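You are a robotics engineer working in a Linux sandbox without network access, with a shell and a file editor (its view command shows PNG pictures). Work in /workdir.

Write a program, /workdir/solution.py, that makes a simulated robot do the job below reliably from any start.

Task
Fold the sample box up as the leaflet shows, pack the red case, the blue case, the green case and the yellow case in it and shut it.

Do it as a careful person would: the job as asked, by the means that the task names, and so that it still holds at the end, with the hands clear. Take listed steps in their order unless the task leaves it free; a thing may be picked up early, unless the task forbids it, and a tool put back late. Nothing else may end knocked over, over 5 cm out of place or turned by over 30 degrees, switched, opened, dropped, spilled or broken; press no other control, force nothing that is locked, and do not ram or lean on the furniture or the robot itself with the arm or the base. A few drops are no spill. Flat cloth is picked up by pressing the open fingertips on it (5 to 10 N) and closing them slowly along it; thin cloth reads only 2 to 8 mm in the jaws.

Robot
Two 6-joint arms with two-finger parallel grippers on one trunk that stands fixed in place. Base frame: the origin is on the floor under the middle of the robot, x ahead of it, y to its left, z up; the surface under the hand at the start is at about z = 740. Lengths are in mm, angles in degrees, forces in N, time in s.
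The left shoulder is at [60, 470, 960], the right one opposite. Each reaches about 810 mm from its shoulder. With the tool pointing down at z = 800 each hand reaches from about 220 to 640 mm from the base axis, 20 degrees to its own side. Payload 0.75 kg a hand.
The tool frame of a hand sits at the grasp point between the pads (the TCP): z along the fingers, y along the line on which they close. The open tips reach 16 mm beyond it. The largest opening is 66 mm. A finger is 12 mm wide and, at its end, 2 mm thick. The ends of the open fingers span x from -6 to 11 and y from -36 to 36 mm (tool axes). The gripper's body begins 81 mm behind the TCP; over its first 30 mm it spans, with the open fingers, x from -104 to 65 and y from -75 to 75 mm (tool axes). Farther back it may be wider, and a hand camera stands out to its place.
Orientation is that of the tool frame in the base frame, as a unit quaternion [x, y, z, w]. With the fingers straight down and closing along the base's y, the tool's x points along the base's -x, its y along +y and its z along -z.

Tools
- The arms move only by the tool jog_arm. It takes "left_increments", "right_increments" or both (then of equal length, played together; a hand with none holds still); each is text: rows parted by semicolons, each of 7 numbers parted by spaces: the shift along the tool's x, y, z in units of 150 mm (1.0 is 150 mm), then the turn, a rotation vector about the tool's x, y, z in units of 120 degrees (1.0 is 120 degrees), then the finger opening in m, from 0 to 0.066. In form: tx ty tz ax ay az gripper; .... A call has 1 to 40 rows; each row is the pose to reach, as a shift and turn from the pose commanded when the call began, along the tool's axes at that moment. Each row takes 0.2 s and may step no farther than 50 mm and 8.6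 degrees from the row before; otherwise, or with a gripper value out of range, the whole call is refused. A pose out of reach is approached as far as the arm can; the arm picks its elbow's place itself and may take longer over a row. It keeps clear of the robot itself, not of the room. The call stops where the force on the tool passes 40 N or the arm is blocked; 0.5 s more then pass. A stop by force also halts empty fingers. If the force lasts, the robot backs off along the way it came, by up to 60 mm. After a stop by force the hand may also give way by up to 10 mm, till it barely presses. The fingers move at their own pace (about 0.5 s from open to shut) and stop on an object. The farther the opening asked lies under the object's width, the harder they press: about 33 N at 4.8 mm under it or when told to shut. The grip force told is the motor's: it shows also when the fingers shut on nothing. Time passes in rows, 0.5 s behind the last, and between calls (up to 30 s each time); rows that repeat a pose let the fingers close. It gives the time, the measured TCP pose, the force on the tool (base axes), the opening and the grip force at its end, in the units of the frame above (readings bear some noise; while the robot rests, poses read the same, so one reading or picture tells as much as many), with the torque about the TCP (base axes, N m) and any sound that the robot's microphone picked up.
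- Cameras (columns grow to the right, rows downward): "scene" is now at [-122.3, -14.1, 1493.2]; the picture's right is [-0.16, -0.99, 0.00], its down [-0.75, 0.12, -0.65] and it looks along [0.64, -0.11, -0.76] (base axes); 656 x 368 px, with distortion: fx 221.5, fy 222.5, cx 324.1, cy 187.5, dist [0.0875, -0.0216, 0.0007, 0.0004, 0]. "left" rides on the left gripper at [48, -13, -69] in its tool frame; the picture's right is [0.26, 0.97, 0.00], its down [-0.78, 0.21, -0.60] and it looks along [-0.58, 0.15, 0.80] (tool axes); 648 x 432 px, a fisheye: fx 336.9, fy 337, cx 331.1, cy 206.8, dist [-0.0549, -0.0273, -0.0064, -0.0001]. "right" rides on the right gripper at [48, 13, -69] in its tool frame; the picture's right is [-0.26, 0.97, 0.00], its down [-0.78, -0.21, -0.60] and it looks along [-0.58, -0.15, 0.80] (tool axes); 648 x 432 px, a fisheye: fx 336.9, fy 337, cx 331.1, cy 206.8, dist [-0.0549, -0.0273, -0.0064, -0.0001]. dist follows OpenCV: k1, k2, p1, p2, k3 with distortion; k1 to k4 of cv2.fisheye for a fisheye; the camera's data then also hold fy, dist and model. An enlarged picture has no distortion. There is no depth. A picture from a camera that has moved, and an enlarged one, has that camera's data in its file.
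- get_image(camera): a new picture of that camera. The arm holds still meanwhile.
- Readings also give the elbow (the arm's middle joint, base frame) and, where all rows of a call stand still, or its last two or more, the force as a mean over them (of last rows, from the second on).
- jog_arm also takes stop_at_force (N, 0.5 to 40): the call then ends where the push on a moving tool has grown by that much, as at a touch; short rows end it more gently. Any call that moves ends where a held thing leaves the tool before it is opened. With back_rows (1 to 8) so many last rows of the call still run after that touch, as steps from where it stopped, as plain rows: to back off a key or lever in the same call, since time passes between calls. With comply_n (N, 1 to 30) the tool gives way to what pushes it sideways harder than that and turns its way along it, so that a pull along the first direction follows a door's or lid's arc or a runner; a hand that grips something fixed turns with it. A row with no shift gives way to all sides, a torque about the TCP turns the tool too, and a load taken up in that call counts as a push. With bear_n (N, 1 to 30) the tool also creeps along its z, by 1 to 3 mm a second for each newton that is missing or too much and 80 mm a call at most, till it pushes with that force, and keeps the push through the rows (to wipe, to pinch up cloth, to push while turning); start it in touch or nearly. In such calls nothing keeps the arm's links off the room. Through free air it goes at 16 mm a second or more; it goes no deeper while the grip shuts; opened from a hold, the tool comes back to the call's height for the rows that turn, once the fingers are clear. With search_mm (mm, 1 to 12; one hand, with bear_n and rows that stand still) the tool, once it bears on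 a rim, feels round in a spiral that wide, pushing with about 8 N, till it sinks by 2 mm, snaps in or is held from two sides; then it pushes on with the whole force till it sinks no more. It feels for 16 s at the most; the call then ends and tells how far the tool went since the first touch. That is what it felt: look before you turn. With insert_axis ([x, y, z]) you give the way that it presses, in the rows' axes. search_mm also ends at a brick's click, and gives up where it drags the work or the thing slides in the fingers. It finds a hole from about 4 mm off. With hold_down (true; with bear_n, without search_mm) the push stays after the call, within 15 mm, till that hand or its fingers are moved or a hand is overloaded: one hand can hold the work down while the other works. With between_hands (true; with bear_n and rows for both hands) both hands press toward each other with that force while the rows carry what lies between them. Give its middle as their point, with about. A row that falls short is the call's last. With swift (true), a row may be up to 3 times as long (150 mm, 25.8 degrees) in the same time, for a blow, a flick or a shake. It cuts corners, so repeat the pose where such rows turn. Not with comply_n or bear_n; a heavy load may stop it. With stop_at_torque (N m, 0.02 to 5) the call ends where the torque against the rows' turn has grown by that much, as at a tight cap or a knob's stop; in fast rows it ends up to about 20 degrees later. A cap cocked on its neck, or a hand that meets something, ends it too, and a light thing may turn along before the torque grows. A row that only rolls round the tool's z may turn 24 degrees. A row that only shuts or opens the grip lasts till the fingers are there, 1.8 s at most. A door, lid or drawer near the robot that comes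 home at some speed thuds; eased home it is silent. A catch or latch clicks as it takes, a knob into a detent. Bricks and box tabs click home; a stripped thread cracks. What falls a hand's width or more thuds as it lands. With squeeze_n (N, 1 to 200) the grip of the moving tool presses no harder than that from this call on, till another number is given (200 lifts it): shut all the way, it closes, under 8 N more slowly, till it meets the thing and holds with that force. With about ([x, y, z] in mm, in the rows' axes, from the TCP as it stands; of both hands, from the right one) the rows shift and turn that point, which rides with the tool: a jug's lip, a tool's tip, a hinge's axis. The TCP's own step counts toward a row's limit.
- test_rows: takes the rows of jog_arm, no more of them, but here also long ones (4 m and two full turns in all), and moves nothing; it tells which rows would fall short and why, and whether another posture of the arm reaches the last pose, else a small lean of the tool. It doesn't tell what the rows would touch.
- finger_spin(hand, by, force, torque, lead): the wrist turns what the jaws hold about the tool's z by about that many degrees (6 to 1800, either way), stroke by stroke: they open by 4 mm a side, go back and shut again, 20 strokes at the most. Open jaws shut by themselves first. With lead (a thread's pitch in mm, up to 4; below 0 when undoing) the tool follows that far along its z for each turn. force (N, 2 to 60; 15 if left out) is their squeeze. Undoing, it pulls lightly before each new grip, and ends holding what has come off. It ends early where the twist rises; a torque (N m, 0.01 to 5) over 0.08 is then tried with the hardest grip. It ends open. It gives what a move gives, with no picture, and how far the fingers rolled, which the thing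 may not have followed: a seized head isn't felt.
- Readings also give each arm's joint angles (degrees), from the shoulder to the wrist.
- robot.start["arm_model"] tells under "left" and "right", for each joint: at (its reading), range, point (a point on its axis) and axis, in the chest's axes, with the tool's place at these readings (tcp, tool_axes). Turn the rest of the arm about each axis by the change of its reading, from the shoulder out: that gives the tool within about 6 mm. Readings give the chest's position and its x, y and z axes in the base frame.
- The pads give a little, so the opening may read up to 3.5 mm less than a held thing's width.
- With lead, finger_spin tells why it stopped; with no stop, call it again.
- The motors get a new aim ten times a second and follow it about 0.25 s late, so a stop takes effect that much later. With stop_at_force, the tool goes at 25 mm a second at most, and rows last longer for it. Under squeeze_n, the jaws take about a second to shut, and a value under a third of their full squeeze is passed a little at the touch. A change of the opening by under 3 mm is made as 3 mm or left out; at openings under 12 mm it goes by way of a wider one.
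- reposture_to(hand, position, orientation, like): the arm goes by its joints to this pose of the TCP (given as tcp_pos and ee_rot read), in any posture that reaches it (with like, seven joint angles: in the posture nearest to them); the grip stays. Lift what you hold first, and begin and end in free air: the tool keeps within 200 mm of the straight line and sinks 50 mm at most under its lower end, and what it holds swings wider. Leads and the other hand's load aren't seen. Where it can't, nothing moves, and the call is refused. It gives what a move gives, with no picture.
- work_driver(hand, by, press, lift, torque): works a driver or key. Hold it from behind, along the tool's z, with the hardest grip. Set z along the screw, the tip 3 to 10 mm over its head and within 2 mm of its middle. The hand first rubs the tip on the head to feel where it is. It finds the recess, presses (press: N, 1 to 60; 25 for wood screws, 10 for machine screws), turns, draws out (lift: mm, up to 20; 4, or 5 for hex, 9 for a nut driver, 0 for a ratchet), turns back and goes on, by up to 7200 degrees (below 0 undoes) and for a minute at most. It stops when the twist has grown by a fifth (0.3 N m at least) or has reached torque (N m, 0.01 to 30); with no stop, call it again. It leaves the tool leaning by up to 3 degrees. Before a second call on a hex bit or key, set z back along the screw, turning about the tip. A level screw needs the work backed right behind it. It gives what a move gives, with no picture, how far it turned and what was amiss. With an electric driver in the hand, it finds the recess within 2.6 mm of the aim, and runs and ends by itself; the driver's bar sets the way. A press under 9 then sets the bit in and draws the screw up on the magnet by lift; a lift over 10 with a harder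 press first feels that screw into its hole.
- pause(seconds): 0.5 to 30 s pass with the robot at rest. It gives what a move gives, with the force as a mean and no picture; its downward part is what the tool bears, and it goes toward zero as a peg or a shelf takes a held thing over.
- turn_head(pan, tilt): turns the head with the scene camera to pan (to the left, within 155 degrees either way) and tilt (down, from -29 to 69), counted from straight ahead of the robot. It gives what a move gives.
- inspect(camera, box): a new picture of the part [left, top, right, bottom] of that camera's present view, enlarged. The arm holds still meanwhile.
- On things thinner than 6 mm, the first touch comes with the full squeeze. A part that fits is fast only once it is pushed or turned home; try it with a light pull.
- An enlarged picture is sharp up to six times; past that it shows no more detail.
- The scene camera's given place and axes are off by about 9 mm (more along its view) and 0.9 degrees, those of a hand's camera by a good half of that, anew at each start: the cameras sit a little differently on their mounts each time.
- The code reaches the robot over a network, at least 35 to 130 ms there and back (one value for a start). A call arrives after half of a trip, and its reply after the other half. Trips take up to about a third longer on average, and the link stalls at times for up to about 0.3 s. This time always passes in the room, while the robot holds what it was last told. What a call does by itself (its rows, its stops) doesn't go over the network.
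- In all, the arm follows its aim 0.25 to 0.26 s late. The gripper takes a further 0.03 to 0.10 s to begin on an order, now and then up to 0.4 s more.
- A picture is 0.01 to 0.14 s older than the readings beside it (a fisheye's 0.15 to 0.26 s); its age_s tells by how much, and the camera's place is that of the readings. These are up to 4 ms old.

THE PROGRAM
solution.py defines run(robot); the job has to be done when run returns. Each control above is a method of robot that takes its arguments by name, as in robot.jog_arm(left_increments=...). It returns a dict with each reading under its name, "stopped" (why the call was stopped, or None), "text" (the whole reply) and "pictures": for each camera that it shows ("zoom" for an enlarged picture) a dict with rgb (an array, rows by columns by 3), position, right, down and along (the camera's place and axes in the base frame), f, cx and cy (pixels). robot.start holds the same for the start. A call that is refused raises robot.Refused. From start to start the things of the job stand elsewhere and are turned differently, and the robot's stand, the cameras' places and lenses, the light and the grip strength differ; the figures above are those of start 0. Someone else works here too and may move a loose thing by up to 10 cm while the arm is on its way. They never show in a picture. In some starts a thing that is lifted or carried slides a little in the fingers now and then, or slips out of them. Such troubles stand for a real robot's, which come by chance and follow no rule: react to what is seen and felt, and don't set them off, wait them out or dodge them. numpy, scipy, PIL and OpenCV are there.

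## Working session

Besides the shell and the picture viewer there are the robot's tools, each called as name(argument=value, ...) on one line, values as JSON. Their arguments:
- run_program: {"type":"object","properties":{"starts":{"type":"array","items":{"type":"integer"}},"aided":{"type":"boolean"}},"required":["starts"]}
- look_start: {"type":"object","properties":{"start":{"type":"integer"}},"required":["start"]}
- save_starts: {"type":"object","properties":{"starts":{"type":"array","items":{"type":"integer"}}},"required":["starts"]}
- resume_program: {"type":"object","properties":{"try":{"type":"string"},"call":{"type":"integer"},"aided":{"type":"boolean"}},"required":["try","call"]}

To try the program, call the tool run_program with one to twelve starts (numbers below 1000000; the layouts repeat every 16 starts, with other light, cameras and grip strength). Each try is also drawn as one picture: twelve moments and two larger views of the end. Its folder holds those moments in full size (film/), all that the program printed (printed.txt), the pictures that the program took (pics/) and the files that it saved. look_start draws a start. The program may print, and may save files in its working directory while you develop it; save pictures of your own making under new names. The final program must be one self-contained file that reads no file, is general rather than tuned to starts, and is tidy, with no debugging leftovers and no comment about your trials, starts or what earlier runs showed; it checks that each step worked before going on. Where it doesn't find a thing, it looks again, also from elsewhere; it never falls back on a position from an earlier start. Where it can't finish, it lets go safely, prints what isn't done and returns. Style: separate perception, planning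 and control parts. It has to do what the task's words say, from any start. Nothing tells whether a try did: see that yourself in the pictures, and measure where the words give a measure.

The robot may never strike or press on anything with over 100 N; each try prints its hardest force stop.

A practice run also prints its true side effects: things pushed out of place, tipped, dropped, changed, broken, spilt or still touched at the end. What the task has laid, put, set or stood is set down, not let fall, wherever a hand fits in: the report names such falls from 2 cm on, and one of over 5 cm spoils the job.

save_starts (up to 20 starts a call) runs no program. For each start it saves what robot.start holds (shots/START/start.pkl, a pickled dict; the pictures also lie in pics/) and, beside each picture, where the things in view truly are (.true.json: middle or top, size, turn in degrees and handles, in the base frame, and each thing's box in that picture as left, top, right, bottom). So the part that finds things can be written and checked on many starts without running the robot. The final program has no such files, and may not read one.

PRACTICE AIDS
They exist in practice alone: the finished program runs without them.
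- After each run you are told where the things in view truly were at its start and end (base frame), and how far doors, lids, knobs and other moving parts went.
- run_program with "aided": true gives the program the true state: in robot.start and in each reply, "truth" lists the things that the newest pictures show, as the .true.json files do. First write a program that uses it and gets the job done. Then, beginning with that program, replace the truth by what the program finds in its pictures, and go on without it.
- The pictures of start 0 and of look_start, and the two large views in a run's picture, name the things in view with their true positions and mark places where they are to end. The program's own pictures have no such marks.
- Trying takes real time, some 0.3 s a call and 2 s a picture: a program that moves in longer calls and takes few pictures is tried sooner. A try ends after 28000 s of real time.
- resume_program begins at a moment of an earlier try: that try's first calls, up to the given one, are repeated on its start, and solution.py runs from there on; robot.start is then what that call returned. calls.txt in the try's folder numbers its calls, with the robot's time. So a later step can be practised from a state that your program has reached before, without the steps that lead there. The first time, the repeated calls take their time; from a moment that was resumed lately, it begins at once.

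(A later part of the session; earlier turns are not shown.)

```bash
cd /workdir; cat src/control.py src/skills.py
```

```text
from vision import *

# ======================================================================================
# Control
# ======================================================================================

HAND_DOWN = np.diag([-1.0, 1.0, -1.0])


class Stopped(Failed):
    """The robot ended a move by itself."""


def tip_at(point, R, part=(0, 0, 0)):
    """The tool's pose with the middle of the tips (or a part beside it, in tool axes) at a point."""
    return pose(point, R) @ pose(-TIP - vec(*part))


def raised(T, mm):
    return pose((0, 0, mm)) @ T


def raised_to(T, height):
    return raised(T, max(0.0, height - apply(T, TIP)[2]))


class Hand:
    """One arm: what it was told, what it reads, and how its joints trail their command."""

    def __init__(self, name, start, estimate):
        self.name, self.estimate = name, estimate
        self.command = self.goal = None
        self.synced = False                 # whether the command is known exactly
        self.grip = WIDE_OPEN
        self.trim = np.zeros((2, 6))        # learnt lag of each joint, turning down and up
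        self.sense = np.zeros(6)            # which way each joint last turned
        self.force = np.zeros(3)
        self.take(start)

    def take(self, reply):
        self.read = tool_reading(reply, self.name)
        self.width = reply[self.name + "_grip_width"]
        self.felt = vec(*reply[self.name + "_contact_force"])

    @property
    def tool(self):
        return self.estimate.tool(self.name, self.read)

    @property
    def tip(self):
        return apply(self.tool, TIP)

    def commands(self, steps):
        """The poses to command so that the tool goes through these (pose, force) steps, in spite of
        its sag and of the dead band of its joints."""
        q_now = joints_for(self.name, self.read if self.force @ self.force < 1 else self.read_goal)
        commands, self.turned = [], np.zeros(6, bool)
        for tool, force in steps:
            q = self.estimate.joints(self.name, tool)
            frames = joint_frames(self.name, q)
            sag, band = sag_and_friction(frames)
            push = JOINT_GIVE * joint_torques(frames, apply(tool, TIP), force)
            bearing_down = (np.abs(push) > 0.3) & (force @ force > 50)
            moves = np.abs(q - q_now) > np.where(bearing_down, 0.6, 0.05)
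            self.sense = np.where(moves, np.sign(q - q_now), np.where(bearing_down, np.sign(push), self.sense))
            self.turned |= moves
            q_now = np.where(moves, q, q_now)
            lag = self.sense * band * np.where(bearing_down, 0.5, 1) + np.where(self.sense > 0, self.trim[1], self.trim[0])
            commands.append(tool_at(self.name, q - sag + lag + push))
        self.read_goal = tool_at(self.name, q)
        return commands

    def slacken(self):
        """After a stop the arm is told to stay where it is."""
        q = joints_for(self.name, self.read)
        self.command = tool_at(self.name, q - sag_and_friction(joint_frames(self.name, q))[0])
        self.goal, self.force, self.synced = self.tool, np.zeros(3), False

    def learn(self):
        """After a free move: take part of what each joint fell short into its lag."""
        short = self.estimate.joints(self.name, self.goal) - joints_for(self.name, self.read)
        for j in np.flatnonzero(self.turned & (np.abs(short) < 1.5)):
            row = int(self.sense[j] > 0)
            gain = 0.6 if short[j] * self.sense[j] > 0 else 0.3
            self.trim[row, j] = np.clip(self.trim[row, j] + gain * short[j], -0.6, 0.6)


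class Way:
    """A waypoint: the tool's pose, the opening (None: as before), the force to push with at the tip,
    and the pace in mm a row."""

    def __init__(self, tool, grip=None, force=(0, 0, 0), pace=20.0, rest=0):
        self.tool, self.grip, self.force, self.pace, self.rest = tool, grip, vec(*force), pace, rest

    def seen_from(self, T):
        return Way(T @ self.tool, self.grip, T[:3, :3] @ self.force, self.pace, self.rest)


class Motion:
    """Moves one or both hands through waypoints given as true poses."""

    def __init__(self, robot, estimate):
        self.robot = robot
        self.hands = {name: Hand(name, robot.start, estimate) for name in SIDE}

    def take(self, reply):
        for hand in self.hands.values():
            hand.take(reply)
        self.reply = reply
        return reply

    def command(self, name, tool):
        """Command a pose outright."""
        self.take(self.robot.reposture_to(hand=name, position=tool[:3, 3].tolist(),
                                          orientation=Rotation.from_matrix(tool[:3, :3]).as_quat().tolist()))
        self.hands[name].command, self.hands[name].synced = tool, True
        print("     cmd", name, self.reply["stopped"], self.reply["time_s"], self.hands[name].felt, nudge_of(inverse(tool) @ self.hands[name].read))

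    def reposture(self, name, tool):
        self.command(name, tool)
        self.hands[name].goal, self.hands[name].force = self.hands[name].tool, np.zeros(3)

    def steps(self, paths):
        """Cut waypoints, played together, into rows of (pose, force, opening) for each hand."""
        last = {n: Way(self.hands[n].goal, self.hands[n].grip, self.hands[n].force) for n in paths}
        rows = {n: [] for n in paths}
        for ways in zip(*paths.values()):
            count = 1
            for name, way in zip(paths, ways):
                mm, degrees = gap_between(last[name].tool, way.tool)
                count = max(count, int(np.ceil(max(mm / way.pace, degrees / min(6.0, way.pace * 0.6)))))
            rest = max(way.rest for way in ways)
            for name, way in zip(paths, ways):
                a = last[name]
                grip = a.grip if way.grip is None else way.grip
                for k in range(1, count + rest + 1):
                    f = min(k / count, 1.0)
                    tool = blend(a.tool @ pose(TIP), way.tool @ pose(TIP), f) @ pose(-TIP)
                    rows[name].append((tool, a.force + f * (way.force - a.force), a.grip + f * (grip - a.grip)))
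                last[name] = Way(way.tool, grip, way.force)
        return rows

    def run(self, paths, free=False, **options):
        """paths: for each hand that moves, its waypoints. free: nothing is touched at their end."""
        rows = self.steps(paths)
        poses, grips = {}, {}
        for name, steps in rows.items():
            hand = self.hands[name]
            poses[name] = hand.commands([step[:2] for step in steps])
            grips[name] = [step[2] for step in steps]
            hand.goal, hand.force = steps[-1][:2]
        self.play(poses, grips, options)
        if free:
            for name in paths:
                self.hands[name].learn()

    def play(self, poses, grips, options, carrying=False):
        """Send commanded poses, with rows put in where a step would be too long. Card that slips from
        between the fingers ends a call and slackens both arms; the rest is then sent again."""
        todo = [{name: (poses[name][k], grips[name][k]) for name in poses} for k in range(len(next(iter(poses.values()))))]
        while todo:
            rows, last = [], {name: self.hands[name].command for name in poses}
            for step in todo:
                gaps = np.array([gap_between(last[name], step[name][0]) for name in poses])
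                count = int(np.ceil(max((gaps / (45.0, 8.0)).max(), 1e-6)))
                rows += [{name: (blend(last[name], step[name][0], i / count), step[name][1]) for name in poses}
                         for i in range(1, count + 1)]
                last = {name: step[name][0] for name in poses}
            batch, texts = rows[:40], {}
            for name in poses:
                hand = self.hands[name]
                numbers = [np.r_[nudge_of(inverse(hand.command) @ row[name][0]) / ([150] * 3 + [120] * 3),
                                 np.clip(row[name][1], 0, WIDE_OPEN) / 1000] for row in batch]
                texts[name + "_increments"] = ";".join(" ".join("%.6f" % v for v in row) for row in numbers)
                hand.command, hand.grip = batch[-1][name]
            stopped = self.take(self.robot.jog_arm(**texts, **options))["stopped"]
            if "out of reach" in self.reply["text"]:
                stopped = "a pose was out of reach"
                print([l for l in self.reply["text"].split("\n") if "out of reach" in l])
            todo = rows[40:]
            if stopped:
                if carrying or "left the tool" not in stopped:
                    for hand in self.hands.values():
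                        hand.slacken()
                    raise Stopped(stopped)
                print("   (", stopped, ")")
                done = re.search(r"row (\d+)", stopped)
                done = int(done.group(1)) if done else len(batch)
                for name in sorted(SIDE, key=lambda n: n in poses):
                    self.command(name, rows[done - 1][name][0] if name in poses else self.hands[name].command)
                todo = rows[done:]

    def move(self, name, *ways, free=False, **options):
        self.run({name: list(ways)}, free, **options)

    def settle(self, name, tolerance=1.0, tries=4):
        """Close in on the goal in free air."""
        hand = self.hands[name]
        for _ in range(tries):
            if np.linalg.norm(hand.tip - apply(hand.goal, TIP)) < tolerance:
                break
            self.move(name, Way(hand.goal), free=True)

    def path_to(self, name, tool, grip, height):
        """Waypoints that lift the tip to a height, carry it over and set it at the pose."""
        hand = self.hands[name]
        ends = [raised_to(T, height) for T in (hand.goal, tool)]
        q = [joints_for(name, T) for T in ends]
        tips = [apply(T, TIP) for T in ends]
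        ways = [Way(ends[0], pace=25)]
        count = int(np.abs(q[1] - q[0]).max() / 25) + 1
        for f in np.arange(1, count + 1) / count:
            R = tool_at(name, q[0] + f * (q[1] - q[0]))[:3, :3] if f < 1 else tool[:3, :3]
            ways.append(Way(tip_at(tips[0] + f * (tips[1] - tips[0]), R), grip, pace=40))
        return ways + [Way(tool, pace=25)]

    def travel(self, name, tool, grip=None, height=TABLE_Z + 110):
        self.move(name, *self.path_to(name, tool, grip, height), free=True)
from plan import *


class Job(Cell):
    room = Room()

    def note(self, *a):
        pass

    # ---- hands -----------------------------------------------------------------------

    def park(self, *hands):
        for hand in hands or SIDE:
            if gap_between(self.hands[hand].goal, self.park_pose(hand))[0] > 1:
                self.motion.travel(hand, self.park_pose(hand))

    def approach(self, stroke):
        way = stroke.first.seen_from(self.estimate.box)
        self.motion.travel(stroke.hand, way.tool, way.grip)

    def aim(self, stroke):
        self.motion.move(stroke.hand, stroke.first.seen_from(self.estimate.box), free=True)
        self.motion.settle(stroke.hand)

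    def do(self, stroke, *runs, **options):
        for run in runs:
            self.motion.move(stroke.hand, *[way.seen_from(self.estimate.box) for way in stroke.runs[run]], **options)
            self.note(stroke, run)

    # ---- where the box lies --------------------------------------------------------------

    def arrange(self, task, *later):
        """The worker and the holder for a task; the box is first moved to where they reach it, if need be."""
        for _ in range(5):
            here = self.estimate.box[None]
            chosen = task.pick(task.margins(here, self.room), 0, 4)
            if chosen:
                return chosen
            self.park()
            shifts = np.array(list(itertools.product(np.arange(-200, 201, 12.5), repeat=2)))
            boxes = np.array([pose((*shift, 0)) @ here[0] for shift in shifts])
            cost = np.linalg.norm(shifts, axis=1)
            for rank, other in enumerate(later):
                served = np.min([m.max(0) for m in other.margins(boxes, self.room) if len(m)], 0) >= 14
                cost += 80 / (1 + rank / 2) * ~served
            margins = task.margins(boxes, self.room)
            best = next((k for k in np.argsort(cost) if task.pick(margins, k, 16)), None)
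            if best is None:
                raise Failed("no place for the box")
            self.shift_box(boxes[best])
        raise Failed("the box would not go to its place")

    def shift_box(self, target):
        """Press on the card and slide it."""
        est = self.estimate
        strokes = list(hold_strokes([(0, 20), (0, -30), (0, 100)], (), 12))
        both = np.array([est.box, target])
        ranked = sorted(strokes, key=lambda s: s.cost - min(s.margin(both, self.room).min(), 25) * 3)
        stroke = next(s for s in ranked if box_clearance(s.points, est.angles) > 10)
        hand = self.hands[stroke.hand]
        self.approach(stroke)
        self.do(stroke, "press")
        start, way, pressed = hand.tip, target[:3, 3] - est.box[:3, 3], hand.goal
        lead = 4 * unit(way)
        for _ in range(3):
            self.motion.move(hand.name, Way(pose(way + lead) @ pressed, force=(0, 0, -12), pace=15))
            short = (way - (hand.tip - start)) * (1, 1, 0)
            if np.linalg.norm(short) < 4:
                break
            lead += short
        moved = (hand.tip - start) * (1, 1, 0)
        self.motion.move(hand.name, Way(pose(moved) @ pressed, force=(0, 0, -5)), Way(pose(moved + 15 * UP) @ pressed, pace=5))
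        est.x[est.BOX][:2] += moved[:2]
        print("shifted", way, moved)
        self.park(hand.name)
        self.observe()

    # ---- folds ---------------------------------------------------------------------------

    def crack(self, hinge, task, *later):
        """Start a flat flap."""
        for _ in range(6):
            stroke, _ = self.arrange(task, *later)
            self.park(*(h for h in SIDE if h != stroke.hand))
            self.approach(stroke)
            self.observe()
            self.aim(stroke)
            self.do(stroke, "press")
            self.do(stroke, "nip", "tilt", squeeze_n=7.5)
            print("grasp", self.motion.reply[stroke.hand + "_grasp_force"])
            self.do(stroke, "leave")
            self.observe()
            if self.estimate.angles[hinge] > 11:
                return
        raise Failed("a flap could not be lifted")

    def hold(self, holder):
        self.approach(holder)
        self.do(holder, "press")

    def fold(self, task, *later, dwell=0):
        worker, holder = self.arrange(task, *later)
        self.park()
        self.hold(holder)
        self.approach(worker)
        self.observe()
        self.aim(worker)
        self.do(worker, "fold")
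        if "press" in worker.runs:
            self.do(worker, "press")
        if dwell:
            self.motion.take(self.robot.pause(seconds=dwell))
        self.do(worker, "leave")
        self.park(worker.hand)
        self.do(holder, "leave")
        self.park()
        self.observe()
```

```bash
cd /workdir; cat src/vision.py src/work.py
```

```text
from boxmodel import *

# ======================================================================================
# Perception
# ======================================================================================

PLATE_X, PLATE_Z = 174.0, 834.0         # front edge of the plate that the arms stand on


def camera_pose(picture):
    U, _, V = np.linalg.svd(np.stack([picture["right"], picture["down"], picture["along"]], 1))
    return pose(picture["position"], U @ V)


def tool_reading(reply, hand):
    return pose(reply[hand + "_tcp_pos"], Rotation.from_quat(reply[hand + "_ee_rot"]).as_matrix())


def project(picture, points):
    """Pixels of points that are given in the camera's frame."""
    x, y, z = points[..., 0], points[..., 1], points[..., 2]
    k = picture.get("dist")
    if picture.get("model") == "fisheye":
        r = np.hypot(x, y) + 1e-9
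        angle = np.arctan2(r, z)
        t = np.minimum(angle, 1.3) ** 2
        scale = angle * (1 + t * (k[0] + t * (k[1] + t * (k[2] + t * k[3])))) / r
        a, b = x * scale, y * scale
    else:
        a, b = x / np.maximum(z, 1.0), y / np.maximum(z, 1.0)
        if picture.get("model") == "radial":
            t = np.minimum(a * a + b * b, 3.2)
            g = 1 + t * (k[0] + t * (k[1] + t * k[4]))
            a, b = (a * g + 2 * k[2] * a * b + k[3] * (t + 2 * a * a),
                    b * g + k[2] * (t + 2 * b * b) + 2 * k[3] * a * b)
    return np.stack([a * picture["f"] + picture["cx"], b * picture.get("fy", picture["f"]) + picture["cy"]], -1)


def sample(image, pixels, order=1):
    return map_coordinates(image, [pixels[..., 1], pixels[..., 0]], order=order)


def brownness(rgb):
    f = cv2.GaussianBlur(rgb.astype("f4"), (0, 0), 0.7)
    return f[..., 0] - f[..., 2]


def block(x, y, z):
    return np.array([(a, b, c) for a in x for b in y for c in z], float)


FINGER_SECTIONS = ((16, (-1.6, 8.7), (0, 1.5)), (-10, (-10.5, 14.2), (2.3, 12)), (-36, (-19, 19.5), (4.6, 23)),
                   (-44, (-23, 25), (5.3, 25)), (-54, (-26, 29), (6, 26.5)), (-81, (-20, 22), (6.5, 27)))


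def finger_solids(opening):
    """Convex pieces of both fingers, as corner points in the tool frame."""
    solids = []
    for s in (1, -1):
        rings = [block(x, s * (opening / 2 + vec(*y)), (z,)) for z, x, y in FINGER_SECTIONS]
        solids += [np.vstack(pair) for pair in zip(rings, rings[1:])]
    return solids


def hand_body_solids(hand):
    return [block((-32, 36), (-75, 75), (-81, -114)), block((40, 70), (-SIDE[hand] * 3, -SIDE[hand] * 30), (-68, -100)),
            block((-104, -30), (-26, 26), (-88, -150)), block((-32, 32), (-32, 32), (-114, -225))]


def arm_solids(hand, tool, opening):
    """Convex pieces of a whole arm in the base frame."""
    frames = joint_frames(hand, joints_for(hand, tool))
    solids = [apply(tool, solid) for solid in finger_solids(opening) + hand_body_solids(hand)]
    solids.append(apply(frames[2], block((-40, 330), (-48, 48), (-36, 36))))
    solids.append(apply(frames[1], block((-36, 85), (-55, 55), (-40, 335))))
    return solids


def blot_out(mask, picture, solid):
    """Clear the pixels that a convex solid (camera frame) covers."""
    i, j = np.triu_indices(len(solid), 1)
    f = np.linspace(0, 1, 7)[:, None, None]
    points = (solid[i] * (1 - f) + solid[j] * f).reshape(-1, 3)
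    points = points[points[:, 2] > 4]
    if len(points) > 2:
        pixels = np.clip(project(picture, points), -4000, 4000).astype(np.int32)
        cv2.fillConvexPoly(mask, cv2.convexHull(pixels), 0)


def clear_view(picture, camera, solids, margin):
    """1 where the picture shows the room and not the robot."""
    height, width = picture["rgb"].shape[:2]
    mask = np.ones((height, width), np.uint8)
    if picture.get("model") == "fisheye":
        rows, columns = np.mgrid[:height, :width]
        mask[np.hypot(columns - picture["cx"], rows - picture["cy"]) > 0.93 * picture["f"]] = 0
    plate = [block((-200, PLATE_X), (y, y + 150), (PLATE_Z - 62, PLATE_Z)) for y in range(-600, 600, 150)]
    for solid in solids + plate:
        blot_out(mask, picture, apply(inverse(camera), solid))
    return cv2.erode(mask, np.ones((2 * margin + 1,) * 2, np.uint8), borderValue=0)


def falling_edges(image, clear, pixels, normals, reach, level):
    """Offsets along the normals to where the image falls most sharply nearby, and where that was found."""
    steps = np.arange(-reach - 2, reach + 2.1, 0.5)
    line = pixels[:, None] + normals[:, None] * steps[None, :, None]
    values, seen = sample(image, line), sample(clear, line, 0) > 0
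    fall = (values[:, :-4] - values[:, 4:]) * (seen[:, :-4] & seen[:, 4:])
    a, b, c = fall[:, :-2], fall[:, 1:-1], fall[:, 2:]
    peak = (b >= a) & (b > c) & (b > level / 2) & seen[:, :-6] & seen[:, 6:]
    score = peak * np.minimum(b, level) * np.exp(-0.5 * (steps[3:-3] / reach) ** 2)
    i, j = np.arange(len(pixels)), score.argmax(1)
    a, b, c = a[i, j], b[i, j], c[i, j]
    return steps[3:-3][j] + 0.5 * np.clip(0.5 * (a - c) / (a - 2 * b + c - 1e-9), -1, 1), score.max(1) > 0


def finger_outline(opening):
    """Points on the edges of the fingers that a hand's own camera sees against the room, and their directions."""
    points, along = [], []
    for s in (1, -1):
        y = s * opening / 2
        edges = [((8.7, y + s * 0.46, 16), (0.208, s * 0.414, -1), s, np.linspace(2, 30, 15))]
        if opening > 15:
            edges += [((8.7, y, 16), (-1, 0, 0), -s, np.linspace(2.5, 8, 5)),
                      ((-1.6, y, 16), (-0.331, s * 0.088, -1), -s, np.linspace(3, 30, 12))]
        for start, direction, sense, lengths in edges:
            points += [vec(*start) + vec(*direction) * d for d in lengths]
            along += [vec(*direction) * sense] * len(lengths)
    return np.array(points), np.array(along)


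def first_hits(poses, eye, rays):
    """For rays from the eye (box frame): how many ray lengths away the nearest panel is, and its number."""
    nearest, which = np.full(len(rays), np.inf), np.full(len(rays), -1)
    for number, (name, (_, _, _, outline)) in enumerate(PANELS.items()):
        T = inverse(poses[name])
        o, d = apply(T, eye), rays @ T[:3, :3].T
        for z in (0.0, CARD):
            t = (z - o[2]) / np.where(np.abs(d[:, 2]) < 1e-9, 1e-9, d[:, 2])
            at = o[:2] + t[:, None] * d[:, :2]
            hit = (t > 0) & (t < nearest) & inside_polygon(outline, at)
            if name == "floor":
                hit &= ~((np.abs(np.abs(at[:, 0]) - 51) < 18) & (np.abs(at[:, 1] + 69.75) < 2.25))
            nearest[hit], which[hit] = t[hit], number
    return nearest, which


def fold_points(poses, panel, points):
    stack = np.array([poses[name] for name in PANELS])[panel]
    return np.einsum("nij,nj->ni", stack[:, :3, :3], points) + stack[:, :3, 3]


class Estimate:
    """What is known of the arms' and cameras' errors and of the box, as a mean and a covariance."""

    ARM = {"left": slice(0, 9), "right": slice(15, 24)}
    MOUNT = {"left": slice(9, 15), "right": slice(24, 30), "scene": slice(30, 36)}
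    PLAY = slice(36, 42)        # the error of the hand in the picture at hand that the model leaves
    BOX = slice(42, 45)
    ANGLES = slice(45, 45 + len(HINGES))

    def __init__(self, start):
        arm = [1, 1.2, 1.5, 2.5, 2, 2, 4, 4, 4, 4, 4, 4, 0.4, 0.4, 0.4]
        spread = vec(*arm, *arm, 7, 7, 9, 0.7, 0.7, 0.7, *[1] * 6, 1, 1, 1, *[0.05] * len(HINGES))
        self.x, self.cov = np.zeros(len(spread)), np.diag(spread ** 2)
        self.mount = {h: inverse(tool_reading(start, h)) @ camera_pose(start["pictures"][h]) for h in SIDE}

    @property
    def box(self):
        return on_table(*self.x[self.BOX])

    @property
    def angles(self):
        return dict(zip(HINGES, self.x[self.ANGLES]))

    def tool(self, hand, read):
        return true_tool(hand, read, self.x[self.ARM[hand]])

    def joints(self, hand, tool):
        return joints_to_read(hand, tool, self.x[self.ARM[hand]])

    def reset(self, part, mean, spread):
        self.x[part] = mean
        self.cov[part, :] = self.cov[:, part] = 0
        self.cov[part, part] = np.diag(np.asarray(spread, float) ** 2)

    def box_may_have_moved(self, mm, degrees):
        self.cov[self.BOX, self.BOX] += np.diag(vec(mm, mm, degrees) ** 2)

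    def expect(self, hinge, angle, spread):
        i = self.ANGLES.start + HINGES.index(hinge)
        self.reset(slice(i, i + 1), angle, [spread])

    def camera(self, name, picture, x=None):
        """The true pose of the camera that took a picture."""
        x = self.x if x is None else x
        if name == "scene":
            return camera_pose(picture) @ nudge(x[self.MOUNT[name]])
        tool = true_tool(name, camera_pose(picture) @ inverse(self.mount[name]), x[self.ARM[name]])
        return tool @ nudge(x[self.PLAY]) @ self.camera_in_tool(name, x)

    def camera_in_tool(self, hand, x):
        return nudge(x[self.MOUNT[hand]]) @ self.mount[hand]

    def refine(self, measure, free, reaches):
        """Fit the state to edges. measure(x, reach) searches for them and gives a function of the state
        for their misses in pixels, and their weights. Returns the last misses."""
        prior, information = self.x.copy(), np.linalg.inv(self.cov)
        x, gained, misses = self.x.copy(), 0, np.zeros(0)
        for reach in reaches:
            miss, weight = measure(x, reach)
            if len(weight) < 8:
                return np.zeros(0)
            misses = miss(x)
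            J = np.zeros((len(misses), len(x)))
            for i in free:
                step = np.zeros(len(x))
                step[i] = 0.01
                J[:, i] = (miss(x + step) - misses) / 0.01
            scale, dx = max(reach / 5, 0.6), np.zeros(len(x))
            for widen in (3, 2, 1.4, 1, 1):
                w = weight / scale ** 2 / (1 + ((misses + J @ dx) / (scale * widen)) ** 2) ** 2
                gained = J.T @ (J * w[:, None])
                dx = -np.linalg.solve(information + gained, J.T @ (w * misses) + information @ (x - prior))
            x, misses = x + dx, misses + J @ dx
        self.x, self.cov = x, np.linalg.inv(information + gained)
        return misses

    def see_fingers(self, hand, picture, opening):
        """Find the camera's place on the hand from its fingertips, seen against the card."""
        image = brownness(picture["rgb"])
        clear = np.ones(image.shape, np.uint8)
        points, along = finger_outline(opening)

        def pixels(x, at):
            return project(picture, apply(inverse(self.camera_in_tool(hand, x)), at))

        def measure(x, reach):
            p = pixels(x, points)
            n = unit(pixels(x, points + 0.3 * along) - p)[:, ::-1] * (-1, 1)
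            offset, found = falling_edges(image, clear, p, n, reach, np.percentile(image, 85) / 2.5)
            target, n, at = (p + n * offset[:, None])[found], n[found], points[found]
            return lambda y: ((pixels(y, at) - target) * n).sum(1), np.full(len(at), 0.3)

        part = self.MOUNT[hand]
        return self.refine(measure, range(part.start, part.stop), (40, 30, 20, 12, 6, 3, 3))

    def see_box(self, name, picture, solids, reaches):
        """Update from the outline of the box in a picture; solids are the robot's parts that may hide it."""
        self.reset(self.PLAY, 0, (0.7, 0.7, 0.5, 0.15, 0.15, 0.15))
        image = brownness(picture["rgb"])
        clear = clear_view(picture, self.camera(name, picture), solids, 4 + reaches[0] // 4)
        level = max(np.percentile(image[clear > 0], 95) / 2.5, 10) if clear.any() else 10
        folded = {}

        def view(x):
            key = x[self.ANGLES].tobytes()
            if key not in folded:
                folded[key] = panel_poses(dict(zip(HINGES, x[self.ANGLES])))
            return inverse(self.camera(name, picture, x)) @ on_table(*x[self.BOX]), folded[key]

        def measure(x, reach):
            to_camera, poses = view(x)
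            eye = inverse(to_camera)[:3, 3]
            faces = np.array([CARD * (apply(inverse(poses[p]), eye)[2] > CARD / 2) for p in PANELS])
            keep = ~RIM_IS_CREASE
            panel = RIM_PANEL[keep]
            flat = np.c_[RIM_AT[keep], faces[panel]]
            out = np.c_[RIM_NORMAL[keep], np.zeros(len(flat))]
            at, beside, ahead = (fold_points(poses, panel, flat + d) for d in (0, out, np.cross(UP, out)))
            inner = fold_points(poses, panel, flat - 0.3 * out)
            outer = fold_points(poses, panel, flat + 1.5 * out)
            behind, what = first_hits(poses, eye, outer - eye)
            shown = (first_hits(poses, eye, inner - eye)[0] > 0.999) & ((what < 0) | (what == panel))
            p, p_out, p_ahead = (project(picture, apply(to_camera, a)) for a in (at, beside, ahead))
            n = unit(p_ahead - p)[:, ::-1] * (1, -1)
            across = ((p_out - p) * n).sum(1)
            n *= np.sign(across)[:, None]
            shown &= (apply(to_camera, at)[:, 2] > 20) & (np.abs(across) > 0.2) & (sample(clear, p, 0) > 0)
            panel, flat, p, n, edge = panel[shown], flat[shown], p[shown], n[shown], RIM_EDGE[keep][shown]
            self.expected = len(p)
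            if not len(p):
                return None, ()
            offset, found = falling_edges(image, clear, p, n, reach, level)
            panel, flat, target, n, edge = (a[found] for a in (panel, flat, p + n * offset[:, None], n, edge))
            self.matched = (p, target)

            def miss(y):
                T, P = view(y)
                return ((project(picture, apply(T, fold_points(P, panel, flat))) - target) * n).sum(1)
            return miss, 1 / np.maximum(np.bincount(edge)[edge] / 1.5, 3) if len(edge) else ()

        parts = [self.MOUNT[name], self.BOX] + ([self.ARM[name], self.PLAY] if name in SIDE else [])
        free = [i for part in parts for i in range(part.start, part.stop)]
        free += [i for i in range(self.ANGLES.start, self.ANGLES.stop) if self.cov[i, i] > 0.01]
        misses = self.refine(measure, free, reaches)
        return np.sum(np.abs(misses) < 1.2), self.expected


def table_view(picture, camera, xs, ys, z):
    """The pixels at which the picture shows a grid of points at one height."""
    X, Y = np.meshgrid(xs, ys, indexing="ij")
    return project(picture, apply(inverse(camera), np.stack([X, Y, np.full_like(X, z)], -1))).astype("f4")


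def find_blank(picture, camera, solids):
    """The place and turn of the flat blank in a picture of the table, and how well it matches (0 to 1)."""
    cell, half = 4.0, 85
    xs, ys = np.arange(-240, 1100, cell), np.arange(-760, 760, cell)
    pixels = table_view(picture, camera, xs, ys, TABLE_Z + CARD)
    rgb = cv2.remap(picture["rgb"], pixels, None, cv2.INTER_LINEAR).astype("f4")
    seen = cv2.remap(clear_view(picture, camera, solids, 2), pixels, None, cv2.INTER_NEAREST) > 0
    r, g, b = rgb[..., 0], rgb[..., 1], rgb[..., 2]
    card = (r > 55) & (r - b > 0.24 * r) & (g > 0.62 * r) & (g < 0.92 * r) & (b > 0.3 * r)
    evidence = (np.where(card, 1, -1) * seen).astype("f4")
    best = (-np.inf,)
    for yaw in np.arange(-180, 180, 3.0):
        shape = np.zeros((2 * half + 1,) * 2, np.uint8)
        for _, _, _, outline in PANELS.values():
            corners = outline @ rz(yaw)[:2, :2].T / cell + half
            cv2.fillPoly(shape, [np.round(corners[:, ::-1] * 16).astype(np.int32)], 1, shift=4)
        template = 2 * shape.astype("f4") - cv2.dilate(shape, np.ones((9, 9), np.uint8))
        scores = cv2.matchTemplate(evidence, template, cv2.TM_CCORR)
        i, j = np.unravel_index(scores.argmax(), scores.shape)
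        if scores[i, j] > best[0]:
            best = (scores[i, j], xs[i + half], ys[j + half], yaw, scores[i, j] / np.abs(template).sum())
    return vec(*best[1:4]), best[4]
from control import *


def pointing(direction, chisel):
    """The tool's axes with the fingers along direction and its x as near to chisel as may be."""
    z = unit(direction)
    x = unit(vec(*chisel) - z * (z @ vec(*chisel)))
    return np.stack([x, np.cross(z, x), z], 1)


def leaning(azimuth, lean, roll=0.0):
    """The tool's axes with the fingers down, leant by lean so that they point toward azimuth; at roll 0
    the camera is on the side that they point away from."""
    return rz(azimuth) @ ry(-lean) @ rz(roll) @ HAND_DOWN


def bearing(hand, point):
    return heading(vec(*point) - shoulder(hand))


class Cell:
    def __init__(self, robot):
        self.robot = robot
        self.estimate = Estimate(robot.start)
        self.motion = Motion(robot, self.estimate)
        self.hands = self.motion.hands

    def solids(self):
        return [s for h in self.hands.values() for s in arm_solids(h.name, h.tool, h.width)]

    def picture(self, camera):
        return self.robot.get_image(camera=camera)["pictures"][camera]

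    def park_pose(self, hand):
        return pose((300, 400 * SIDE[hand], 960), leaning(-30 * SIDE[hand], 0))

    def zoom(self, points, margin=6):
        """An enlarged scene picture that holds these points of the base frame."""
        pixels = project(self.overview, apply(inverse(self.estimate.camera("scene", self.overview)), points))
        size = self.overview["rgb"].shape[1::-1]
        low, high = np.clip(pixels.min(0) - margin, 0, size), np.clip(pixels.max(0) + margin, 0, size)
        return self.robot.inspect(camera="scene", box=[int(v) for v in (*low, *high)])["pictures"]["zoom"]

    def corners(self, names=PANELS):
        poses = panel_poses(self.estimate.angles)
        return np.vstack([apply(self.estimate.box @ poses[n], np.c_[PANELS[n][3], np.zeros(len(PANELS[n][3]))])
                          for n in names])

    def survey(self):
        est = self.estimate
        for hand in SIDE:
            self.motion.reposture(hand, self.park_pose(hand))
        self.robot.turn_head(pan=0, tilt=55)
        self.overview = self.picture("scene")
        place, match = find_blank(self.overview, est.camera("scene", self.overview), self.solids())
        est.reset(est.BOX, place, (30, 30, 5))
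        zoom = self.zoom(self.corners(), 10)
        fits = []
        middle = vec(0, (FLAP_END_V + INNER_END_V) / 2, 0)
        state = est.x.copy(), est.cov.copy()
        for guess in (place, vec(*apply(on_table(*place), 2 * middle)[:2], wrap(place[2] + 180))):
            est.x, est.cov = state[0].copy(), state[1].copy()
            est.reset(est.BOX, guess, (30, 30, 5))
            fits.append((est.see_box("scene", zoom, self.solids(), (20, 14, 10, 6, 4, 3, 3)), est.x, est.cov))
        print("blank", place, match, [f[0] for f in fits])
        _, est.x, est.cov = max(fits, key=lambda f: f[0][0])

    def look(self, hand, reaches=(8, 5, 3, 3)):
        self.last = self.picture(hand)
        return self.estimate.see_box(hand, self.last, self.solids(), reaches)

    def calibrate(self, hand):
        est, s = self.estimate, SIDE[hand]
        views = [((0, 20 + 40 * s, 45), 20, 0), ((0, 30 * s, 110), 10, 60), ((0, 60 + 60 * s, 120), 15, -60),
                 ((-20, 60 + 130 * s, 90), -10, 0), ((20, 60 * s, 100), 30, 0)]
        for k, (at, lean, roll) in enumerate(views):
            p = apply(est.box, at)
            p[0] = np.clip(p[0], 290, 440)
            T = tip_at(p, leaning(bearing(hand, p), lean, roll))
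            if joint_margin(hand, T) < 0:
                print("skip view", k)
                continue
            if k == 0:
                self.motion.move(hand, Way(pose((0, 0, 70)) @ T, pace=40))
            self.motion.move(hand, Way(T, pace=30, rest=1), free=True)
            picture = self.picture(hand)
            if k == 0:
                m = est.see_fingers(hand, picture, self.hands[hand].width)
                print("fingers", len(m), np.median(np.abs(m)))
                continue
            r = est.see_box(hand, picture, self.solids(), (40, 30, 20, 12, 8, 5, 3, 3) if k < 3 else (16, 10, 6, 3, 3))
            print(hand, k, r, est.x[est.PLAY], est.x[est.BOX])
        self.motion.move(hand, Way(self.park_pose(hand), pace=40), free=True)
```

```bash
cd /workdir; cat dev/harness.py; cat runs/057_start10/out.txt | cut -c1-220; ls runs/057_start10 runs/057_start10/film; ls start0 start0/pics
```

```text
import sys, os, pickle, time, builtins, traceback
sys.path.insert(0,'/workdir/src')
from skills import *
np.set_printoptions(precision=1, suppress=True, linewidth=170)
OUT=open('out.txt','w')
def log(*a): builtins._print(*[round(float(v),2) if isinstance(v,(float,np.floating)) else v for v in a],file=OUT,flush=True)
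if not hasattr(builtins,'_print'): builtins._print=builtins.print
builtins.print=log
TRUE={'front wall':'front','wall top':'top','inner wall':'inner','back wall':'back','lid':'lid','lid flap':'flap'}
for w,t in (('left','-'),('right','+')):
    TRUE.update({w+' side':'side'+t,w+' front ear':'front ear'+t,w+' back ear':'back ear'+t,w+' lid wing':'wing'+t})
class Proxy:
    def __init__(s,robot,n=0): s.r=robot; s.n=n; s.start=robot.start; s.Refused=robot.Refused; s.truth={}; s.fresh={}; s.note(robot.start); s.hist=[]
    def note(s,r):
        s.fresh={}
        for t in r.get('truth',[]): s.truth[t['name']]=t; s.fresh[t['name']]=t
    def __getattr__(s,k):
        f=getattr(s.r,k)
        def g(**kw):
            s.n+=1; r=f(**kw); s.note(r); return r
        return g
    def angles(s): return {TRUE[n[11:]]:round(t['now'],1) for n,t in s.fresh.items() if n[11:] in TRUE and n.startswith('sample box')}
    def box(s):
        t=s.fresh.get('sample box'); return t and (t['centre'],t['yaw'],t['tilt'])
def checkpoint(c,name):
    r=c.robot; c.robot=c.motion.robot=None
    pickle.dump((c,r.n),open(f'cp_{name}.pkl','wb')); c.robot=c.motion.robot=r
    log('CHECKPOINT',name,'call',r.n)
def restore(robot,path):
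    c,n=pickle.load(open('/workdir/runs/'+path,'rb')); c.robot=c.motion.robot=Proxy(robot,n); CELL.append(c); return c
CELL=[]
SHOTS=[]
def shot(c,label='',cam='scene',pts=None):
    if cam=='scene': pic=c.zoom(c.corners() if pts is None else pts,8)
    else: pic=c.picture(cam)
    im=cv2.resize((255*(pic['rgb']/255)**.75).astype('u1'),(520,320),interpolation=cv2.INTER_AREA).copy(); cv2.putText(im,label,(5,18),0,.55,(255,255,0),2); SHOTS.append(im)
    S=SHOTS[-9:]; S=S+[im*0]*(-len(S)%3)
    cv2.imwrite('sheet.png',np.vstack([np.hstack(S[i:i+3]) for i in range(0,len(S),3)])[...,::-1])
def state(c,h,label=''):
    H=c.hands[h]; B=inverse(c.estimate.box)
    log(label,h,'tip',apply(B,H.tip),'goal',apply(B@H.goal,TIP),'F',B[:3,:3]@H.felt,'w',H.width,{k:v for k,v in c.robot.angles().items() if abs(v)>.25},c.robot.box())
def guarded(f):
    def run(robot):
        try: f(robot)
        except Exception: log(traceback.format_exc())
        if CELL: checkpoint(CELL[-1],'end')
    return run
def sync(c,label='',show=False):
    """box pose from the scene camera, hinge angles from the truth"""
    est=c.estimate
    pic=c.zoom(c.corners(),10)
    for n,t in c.robot.truth.items():
        if n[11:] in TRUE and n.startswith('sample box'): est.expect(TRUE[n[11:]],t['now'],0.05)
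    est.box_may_have_moved(8,3)
    r=est.see_box('scene',pic,c.solids(),(24,16,10,6,4,3,3))
    print('sync',label,int(r[0]),r[1],est.x[est.BOX],c.robot.box(),' '.join('%s:%d'%(k.replace('front ear','fe').replace('back ear','be'),round(v)) for k,v in est.angles.items() if abs(v)>1.6))
    if show: keep(pic,label)
    return est.box
def keep(pic,label):
    im=cv2.resize((255*(pic['rgb']/255)**.75).astype('u1'),(520,320),interpolation=cv2.INTER_AREA).copy(); cv2.putText(im,label,(5,18),0,.55,(255,255,0),2); SHOTS.append(im)
    S=SHOTS[-9:]; S=S+[im*0]*(-len(S)%3)
    cv2.imwrite('sheet.png',np.vstack([np.hstack(S[i:i+3]) for i in range(0,len(S),3)])[...,::-1])
def cheat(c):
    b=c.robot.truth['sample box']; c.estimate.reset(c.estimate.BOX,(b['centre'][0]+4,b['centre'][1]+1,b['yaw']),(3,3,1))
SERVO=[]
_take=Motion.take
def take(self,reply):
    _take(self,reply)
    for n,h in self.hands.items():
        if h.command is not None and not reply.get('stopped'): SERVO.append((n,h.command.copy(),h.read.copy(),h.felt.copy(),vec(*reply[n+'_moment']),vec(*reply[n+'_joint angles'])))
    pickle.dump(SERVO,open('servo.pkl','wb'))
    return reply
Motion.take=take
WATCH=[]
def peek(c,names):
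    c.zoom(c.corners(names),2); A=c.robot.angles()
    return {n:A.get(n) for n in names}
def note(c,stroke,run):
    H=c.hands[stroke.hand]; C=inverse(c.estimate.box@stroke.frame)
    print('  ',stroke.hand[0],run,'tip',apply(C,H.tip),'off',apply(C,H.tip)-apply(C@H.goal,TIP),'F',C[:3,:3]@H.felt,'w',H.width,peek(c,WATCH) if WATCH else '',(c.robot.truth.get('sample box') or {}).get('centre'))
def observe(c):
    est=c.estimate
    for names in (['side+','front ear+','back ear+','front','top','inner'],['side-','front ear-','back ear-','back'],['lid','wing+','wing-','flap']): c.zoom(c.corners(names),2)
    sync(c)
def dev(c):
    c.__class__=Job; Job.note=note; Job.observe=observe
    for h in c.hands.values(): h.read_goal=h.read; h.synced=getattr(h,'synced',True)
    return c
def watch(*n): WATCH[:]=n
left right left
   r press tip [ -1.6 -32.6   2.3] off [-1.6 -2.6 -0.5] F [-0.9 -1.9 21.6] w 0.0 {'back': 0.0, 'lid': -0.0, 'flap': None} [375.0, -7.0, 741.0]
   l pinch tip [-4.7  1.2 17.5] off [-0.5  1.2 -2. ] F [-2.3  0.1  0.8] w 1.8 {'back': None, 'lid': 0.1, 'flap': 100.7} [375.0, -6.0, 741.0]
   l lift tip [-13.7   0.9  58.2] off [-0.9  0.9 -1. ] F [-1.8 -2.3 -1.1] w 1.8 {'back': None, 'lid': 4.6, 'flap': 100.1} [375.0, -6.0, 741.0]
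   l leave tip [-27.7  -0.5  91.6] off [-0.3 -0.5  0.6] F [-0.7 -0.3 -1.3] w 29.8 {'back': None, 'lid': -1.2, 'flap': 100.0} [375.0, -6.0, 741.0]
sync  76 158 [380.3  -2.6 -13.8] ([375.0, -6.0, 741.0], -14.0, 0) front:89 top:89 inner:90 flap:100 side+:89 fe+:80 be+:80 wing+:102 side-:90 fe-:90 be-:81 wing-:97
   l fold tip [ -0.5  77.1 165.3] off [-0.5  0.4 -2. ] F [-2.2  1.1  0. ] w 0.0 {'back': 2.4, 'lid': -0.7, 'flap': None} [375.0, -6.0, 741.0]
   l back tip [  0.2 231.6 162. ] off [ 0.2  0.6 -0.4] F [ 0.4  0.9 -0.8] w 0.0 {'back': 2.4, 'lid': -0.7, 'flap': 102.2} [376.0, -6.0, 741.0]
   r leave tip [  0.6 -28.4  19.6] off [0.6 1.6 1.8] F [-0.7 -1.3 -1.3] w 0.0 {'back': 2.4, 'lid': -0.7, 'flap': 102.2} [375.0, -6.0, 741.0]
sync  89 248 [378.7  -4.1 -13.8] ([375.0, -6.0, 741.0], -14.0, 0) front:89 top:89 inner:90 back:2 flap:102 side+:89 fe+:80 be+:80 wing+:102 side-:90 fe-:90 be-:81 wing-:97
CHECKPOINT raised call 657
   r press tip [ 0.3 -2.2 44.9] off [ 2.8 -2.2 -1.6] F [ 4.  -1.1 19.7] w 0.0 {'back': None, 'lid': -0.7, 'flap': 102.2} [375.0, -6.0, 741.0]
   l fold tip [  0.3   0.1 164.3] off [ 0.2  0.1 -1.5] F [1.1 2.4 0.1] w 0.0 {'back': 2.5, 'lid': 12.8, 'flap': None} [375.0, -6.0, 741.0]
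   l over tip [-88.9   3.3  81.1] off [-0.5  3.3 -5.1] F [2.6 1.6 0.7] w 0.0 {'back': 2.5, 'lid': 12.8, 'flap': None} [375.0, -6.0, 741.0]
CHECKPOINT over call 672
   l shut tip [-103.7    4.    40. ] off [ 1.6  4.  -7.2] F [1.1 2.  0.6] w 0.0 {'back': 2.5, 'lid': 12.8, 'flap': None} [375.0, -6.0, 741.0]
None
   l press tip [-100.2    8.2   30.6] off [  5.1   8.2 -16.6] F [-1.3 -0.7  0.2] w 0.0 {'back': 2.5, 'lid': 12.8, 'flap': None} [375.0, -6.0, 741.0]
None
CHECKPOINT press call 678
   l leave tip [-95.   -0.3  88.3] off [ 0.3 -0.3  1.1] F [-2.3 -2.4 -1. ] w 0.0 {'back': 2.5, 'lid': 12.9, 'flap': None} [376.0, -5.0, 741.0]
   r leave tip [-4.  -0.4 63.3] off [-1.5 -0.4  1.8] F [ 0.3  0.2 -1.4] w 0.0 {'back': 2.5, 'lid': 13.2, 'flap': 101.9} [375.0, -6.0, 741.0]
sync  55 199 [380.   -4.9 -13.8] ([375.0, -6.0, 741.0], -14.0, 0) front:89 top:88 inner:91 back:2 lid:13 flap:102 side+:89 fe+:80 be+:80 wing+:102 side-:90 fe-:90 be-:81 wing-:97
CHECKPOINT end call 690
runs/057_start10:
calls.txt
cp_end.pkl
cp_over.pkl
cp_press.pkl
cp_raised.pkl
film
film.png
out.txt
pics
printed.txt
servo.pkl
sheet.png
solution.py

runs/057_start10/film:
00_900s.png
01_900s.png
02_900s.png
03_947s.png
04_947s.png
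05_947s.png
06_947s.png
07_947s.png
08_947s.png
09_993s.png
10_993s.png
11_993s.png
start0:
pics

start0/pics:
000_left.json
000_left.png
000_right.json
000_right.png
000_scene.json
000_scene.png
```

```bash
cd /workdir; python3 -c "
import json,glob
f=sorted(glob.glob('shots/10/**/*scene*.true.json',recursive=True))[0]
print(open(f).read()[:3500])
"; ls shots/10 shots/10/pics; cat runs/057_start10/printed.txt | tail; ls runs/00*/ | head -60
```

```text
{"time_s": 0.0, "things": [{"name": "sample box", "centre": [357.0, -25.0, 741.0], "size": [183.0, 153.0, 3.0], "yaw": -8.0, "tilt": 0, "foot_top_z": [740.0, 743.0], "box": [296, 177, 340, 220]}, {"name": "red case", "centre": [339.0, -344.0, 749.0], "size": [41.0, 41.0, 18.0], "yaw": -161.0, "tilt": 0, "foot_top_z": [740.0, 758.0], "box": [396, 189, 412, 202]}, {"name": "sample box inside", "top": [357.0, -24.0, 743.0], "size": [156.0, 116.0], "yaw": -8.0}, {"name": "blue case", "centre": [377.0, -268.0, 749.0], "size": [41.0, 41.0, 18.0], "yaw": 156.0, "tilt": 0, "foot_top_z": [740.0, 758.0], "box": [375, 182, 388, 195]}, {"name": "green case", "centre": [276.0, 315.0, 749.0], "size": [41.0, 41.0, 18.0], "yaw": 180.0, "tilt": 0, "foot_top_z": [740.0, 758.0], "box": [216, 215, 232, 228]}, {"name": "yellow case", "centre": [474.0, 343.0, 749.0], "size": [41.0, 41.0, 18.0], "yaw": -114.0, "tilt": 0, "foot_top_z": [740.0, 758.0], "box": [217, 171, 233, 184]}, {"name": "sample box inner wall", "centre": [337.0, -174.0, 741.0], "handles": [[335.0, -188.0, 741.0]], "moves": "turns", "axis": [-0.99, 0.14, 0.0], "pivot": [340.0, -152.0, 741.0], "now": 0.0, "shut_open": [90.0, 0.0], "box": [353, 180, 366, 220]}, {"name": "sample box wall top", "centre": [340.0, -149.0, 741.0], "moves": "turns", "axis": [-0.99, 0.14, 0.0], "pivot":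 [340.0, -146.0, 741.0], "now": -0.0, "shut_open": [90.0, 0.0], "box": [351, 180, 354, 220]}, {"name": "sample box front wall", "centre": [343.0, -124.0, 741.0], "moves": "turns", "axis": [-0.99, 0.14, 0.0], "pivot": [347.0, -101.0, 741.0], "now": -0.0, "shut_open": [90.0, 0.0], "box": [339, 179, 352, 221]}, {"name": "sample box right front ear", "centre": [456.0, -141.0, 741.0], "handles": [[449.0, -163.0, 741.0]], "moves": "turns", "axis": [-0.99, 0.14, 0.0], "pivot": [461.0, -113.0, 741.0], "now": -0.0, "shut_open": [90.0, 0.0], "box": [340, 171, 354, 180]}, {"name": "sample box lid", "centre": [383.0, 166.0, 741.0], "moves": "turns", "axis": [0.99, -0.14, 0.0], "pivot": [373.0, 95.0, 741.0], "now": 0.0, "shut_open": [90.0, 0.0], "box": [245, 176, 292, 217]}, {"name": "sample box left front ear", "centre": [230.0, -111.0, 741.0], "handles": [[236.0, -134.0, 741.0]], "moves": "turns", "axis": [-0.99, 0.14, 0.0], "pivot": [233.0, -82.0, 741.0], "now": -0.0, "shut_open": [90.0, 0.0], "box": [338, 221, 354, 230]}, {"name": "sample box right side", "centre": [470.0, -41.0, 741.0], "moves": "turns", "axis": [-0.14, -0.99, 0.0], "pivot": [448.0, -38.0, 741.0], "now": 0.0, "shut_open": [90.0, 0.0], "box": [303, 169, 340, 180]}, {"name": "sample box lid flap", "centre": [395.0, 255.0, 741.0], "handles": [[397.0, 266.0, 741.0]], "moves": "turns", "axis": [0.99, -0.14, 0.0], "pivot": [393.0, 237.0, 741.0], "now": 0.0, "shut_open": [90.0, 0.0], "box": [236, 177, 256, 213]}, {"name": "sample box left lid wing", "centre": [280.0, 183.0, 741.0], "handles": [[270.0, 195.0, 741.0]], "moves": "turns", "axis": [0.14, 0.99, 0.0], "pivot": [297.0, 178.0, 741.0], "now": 0.0, "shut_open": [90.0, 0.0], "box": [247, 214, 283, 224]}, {"name": "sample box back wall", "centre": [370.0, 73.0, 741.0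], "moves": "turns", "axis": [0.99, -0.14, 0.0], "pivot": [367.0, 51.0, 741.0], "now": -0.0, "shut_open": [90.0, 0.0], "box": [284, 177, 302, 218]}]}
shots/10:
pics
start.pkl

shots/10/pics:
000_left.json
000_left.png
000_left.true.json
000_right.json
000_right.png
000_right.true.json
000_scene.json
000_scene.png
000_scene.true.json
runs/002_start7/:
calls.txt
film
film.png
pics
printed.txt
solution.py

runs/003_start7/:
calls.txt
film
film.png
pics
printed.txt
solution.py

runs/004_start10/:
calls.txt
film
film.png
log.pkl
pics
printed.txt
solution.py

runs/004_start26/:
calls.txt
film
film.png
log.pkl
pics
printed.txt
solution.py

runs/005_start7/:
calls.txt
film
film.png
log.pkl
pics
printed.txt
solution.py

runs/006_start10/:
calls.txt
film
film.png
log.pkl
out.txt
pics
printed.txt
solution.py

runs/007_start10/:
calls.txt
film
film.png
log.pkl
pics
printed.txt
```

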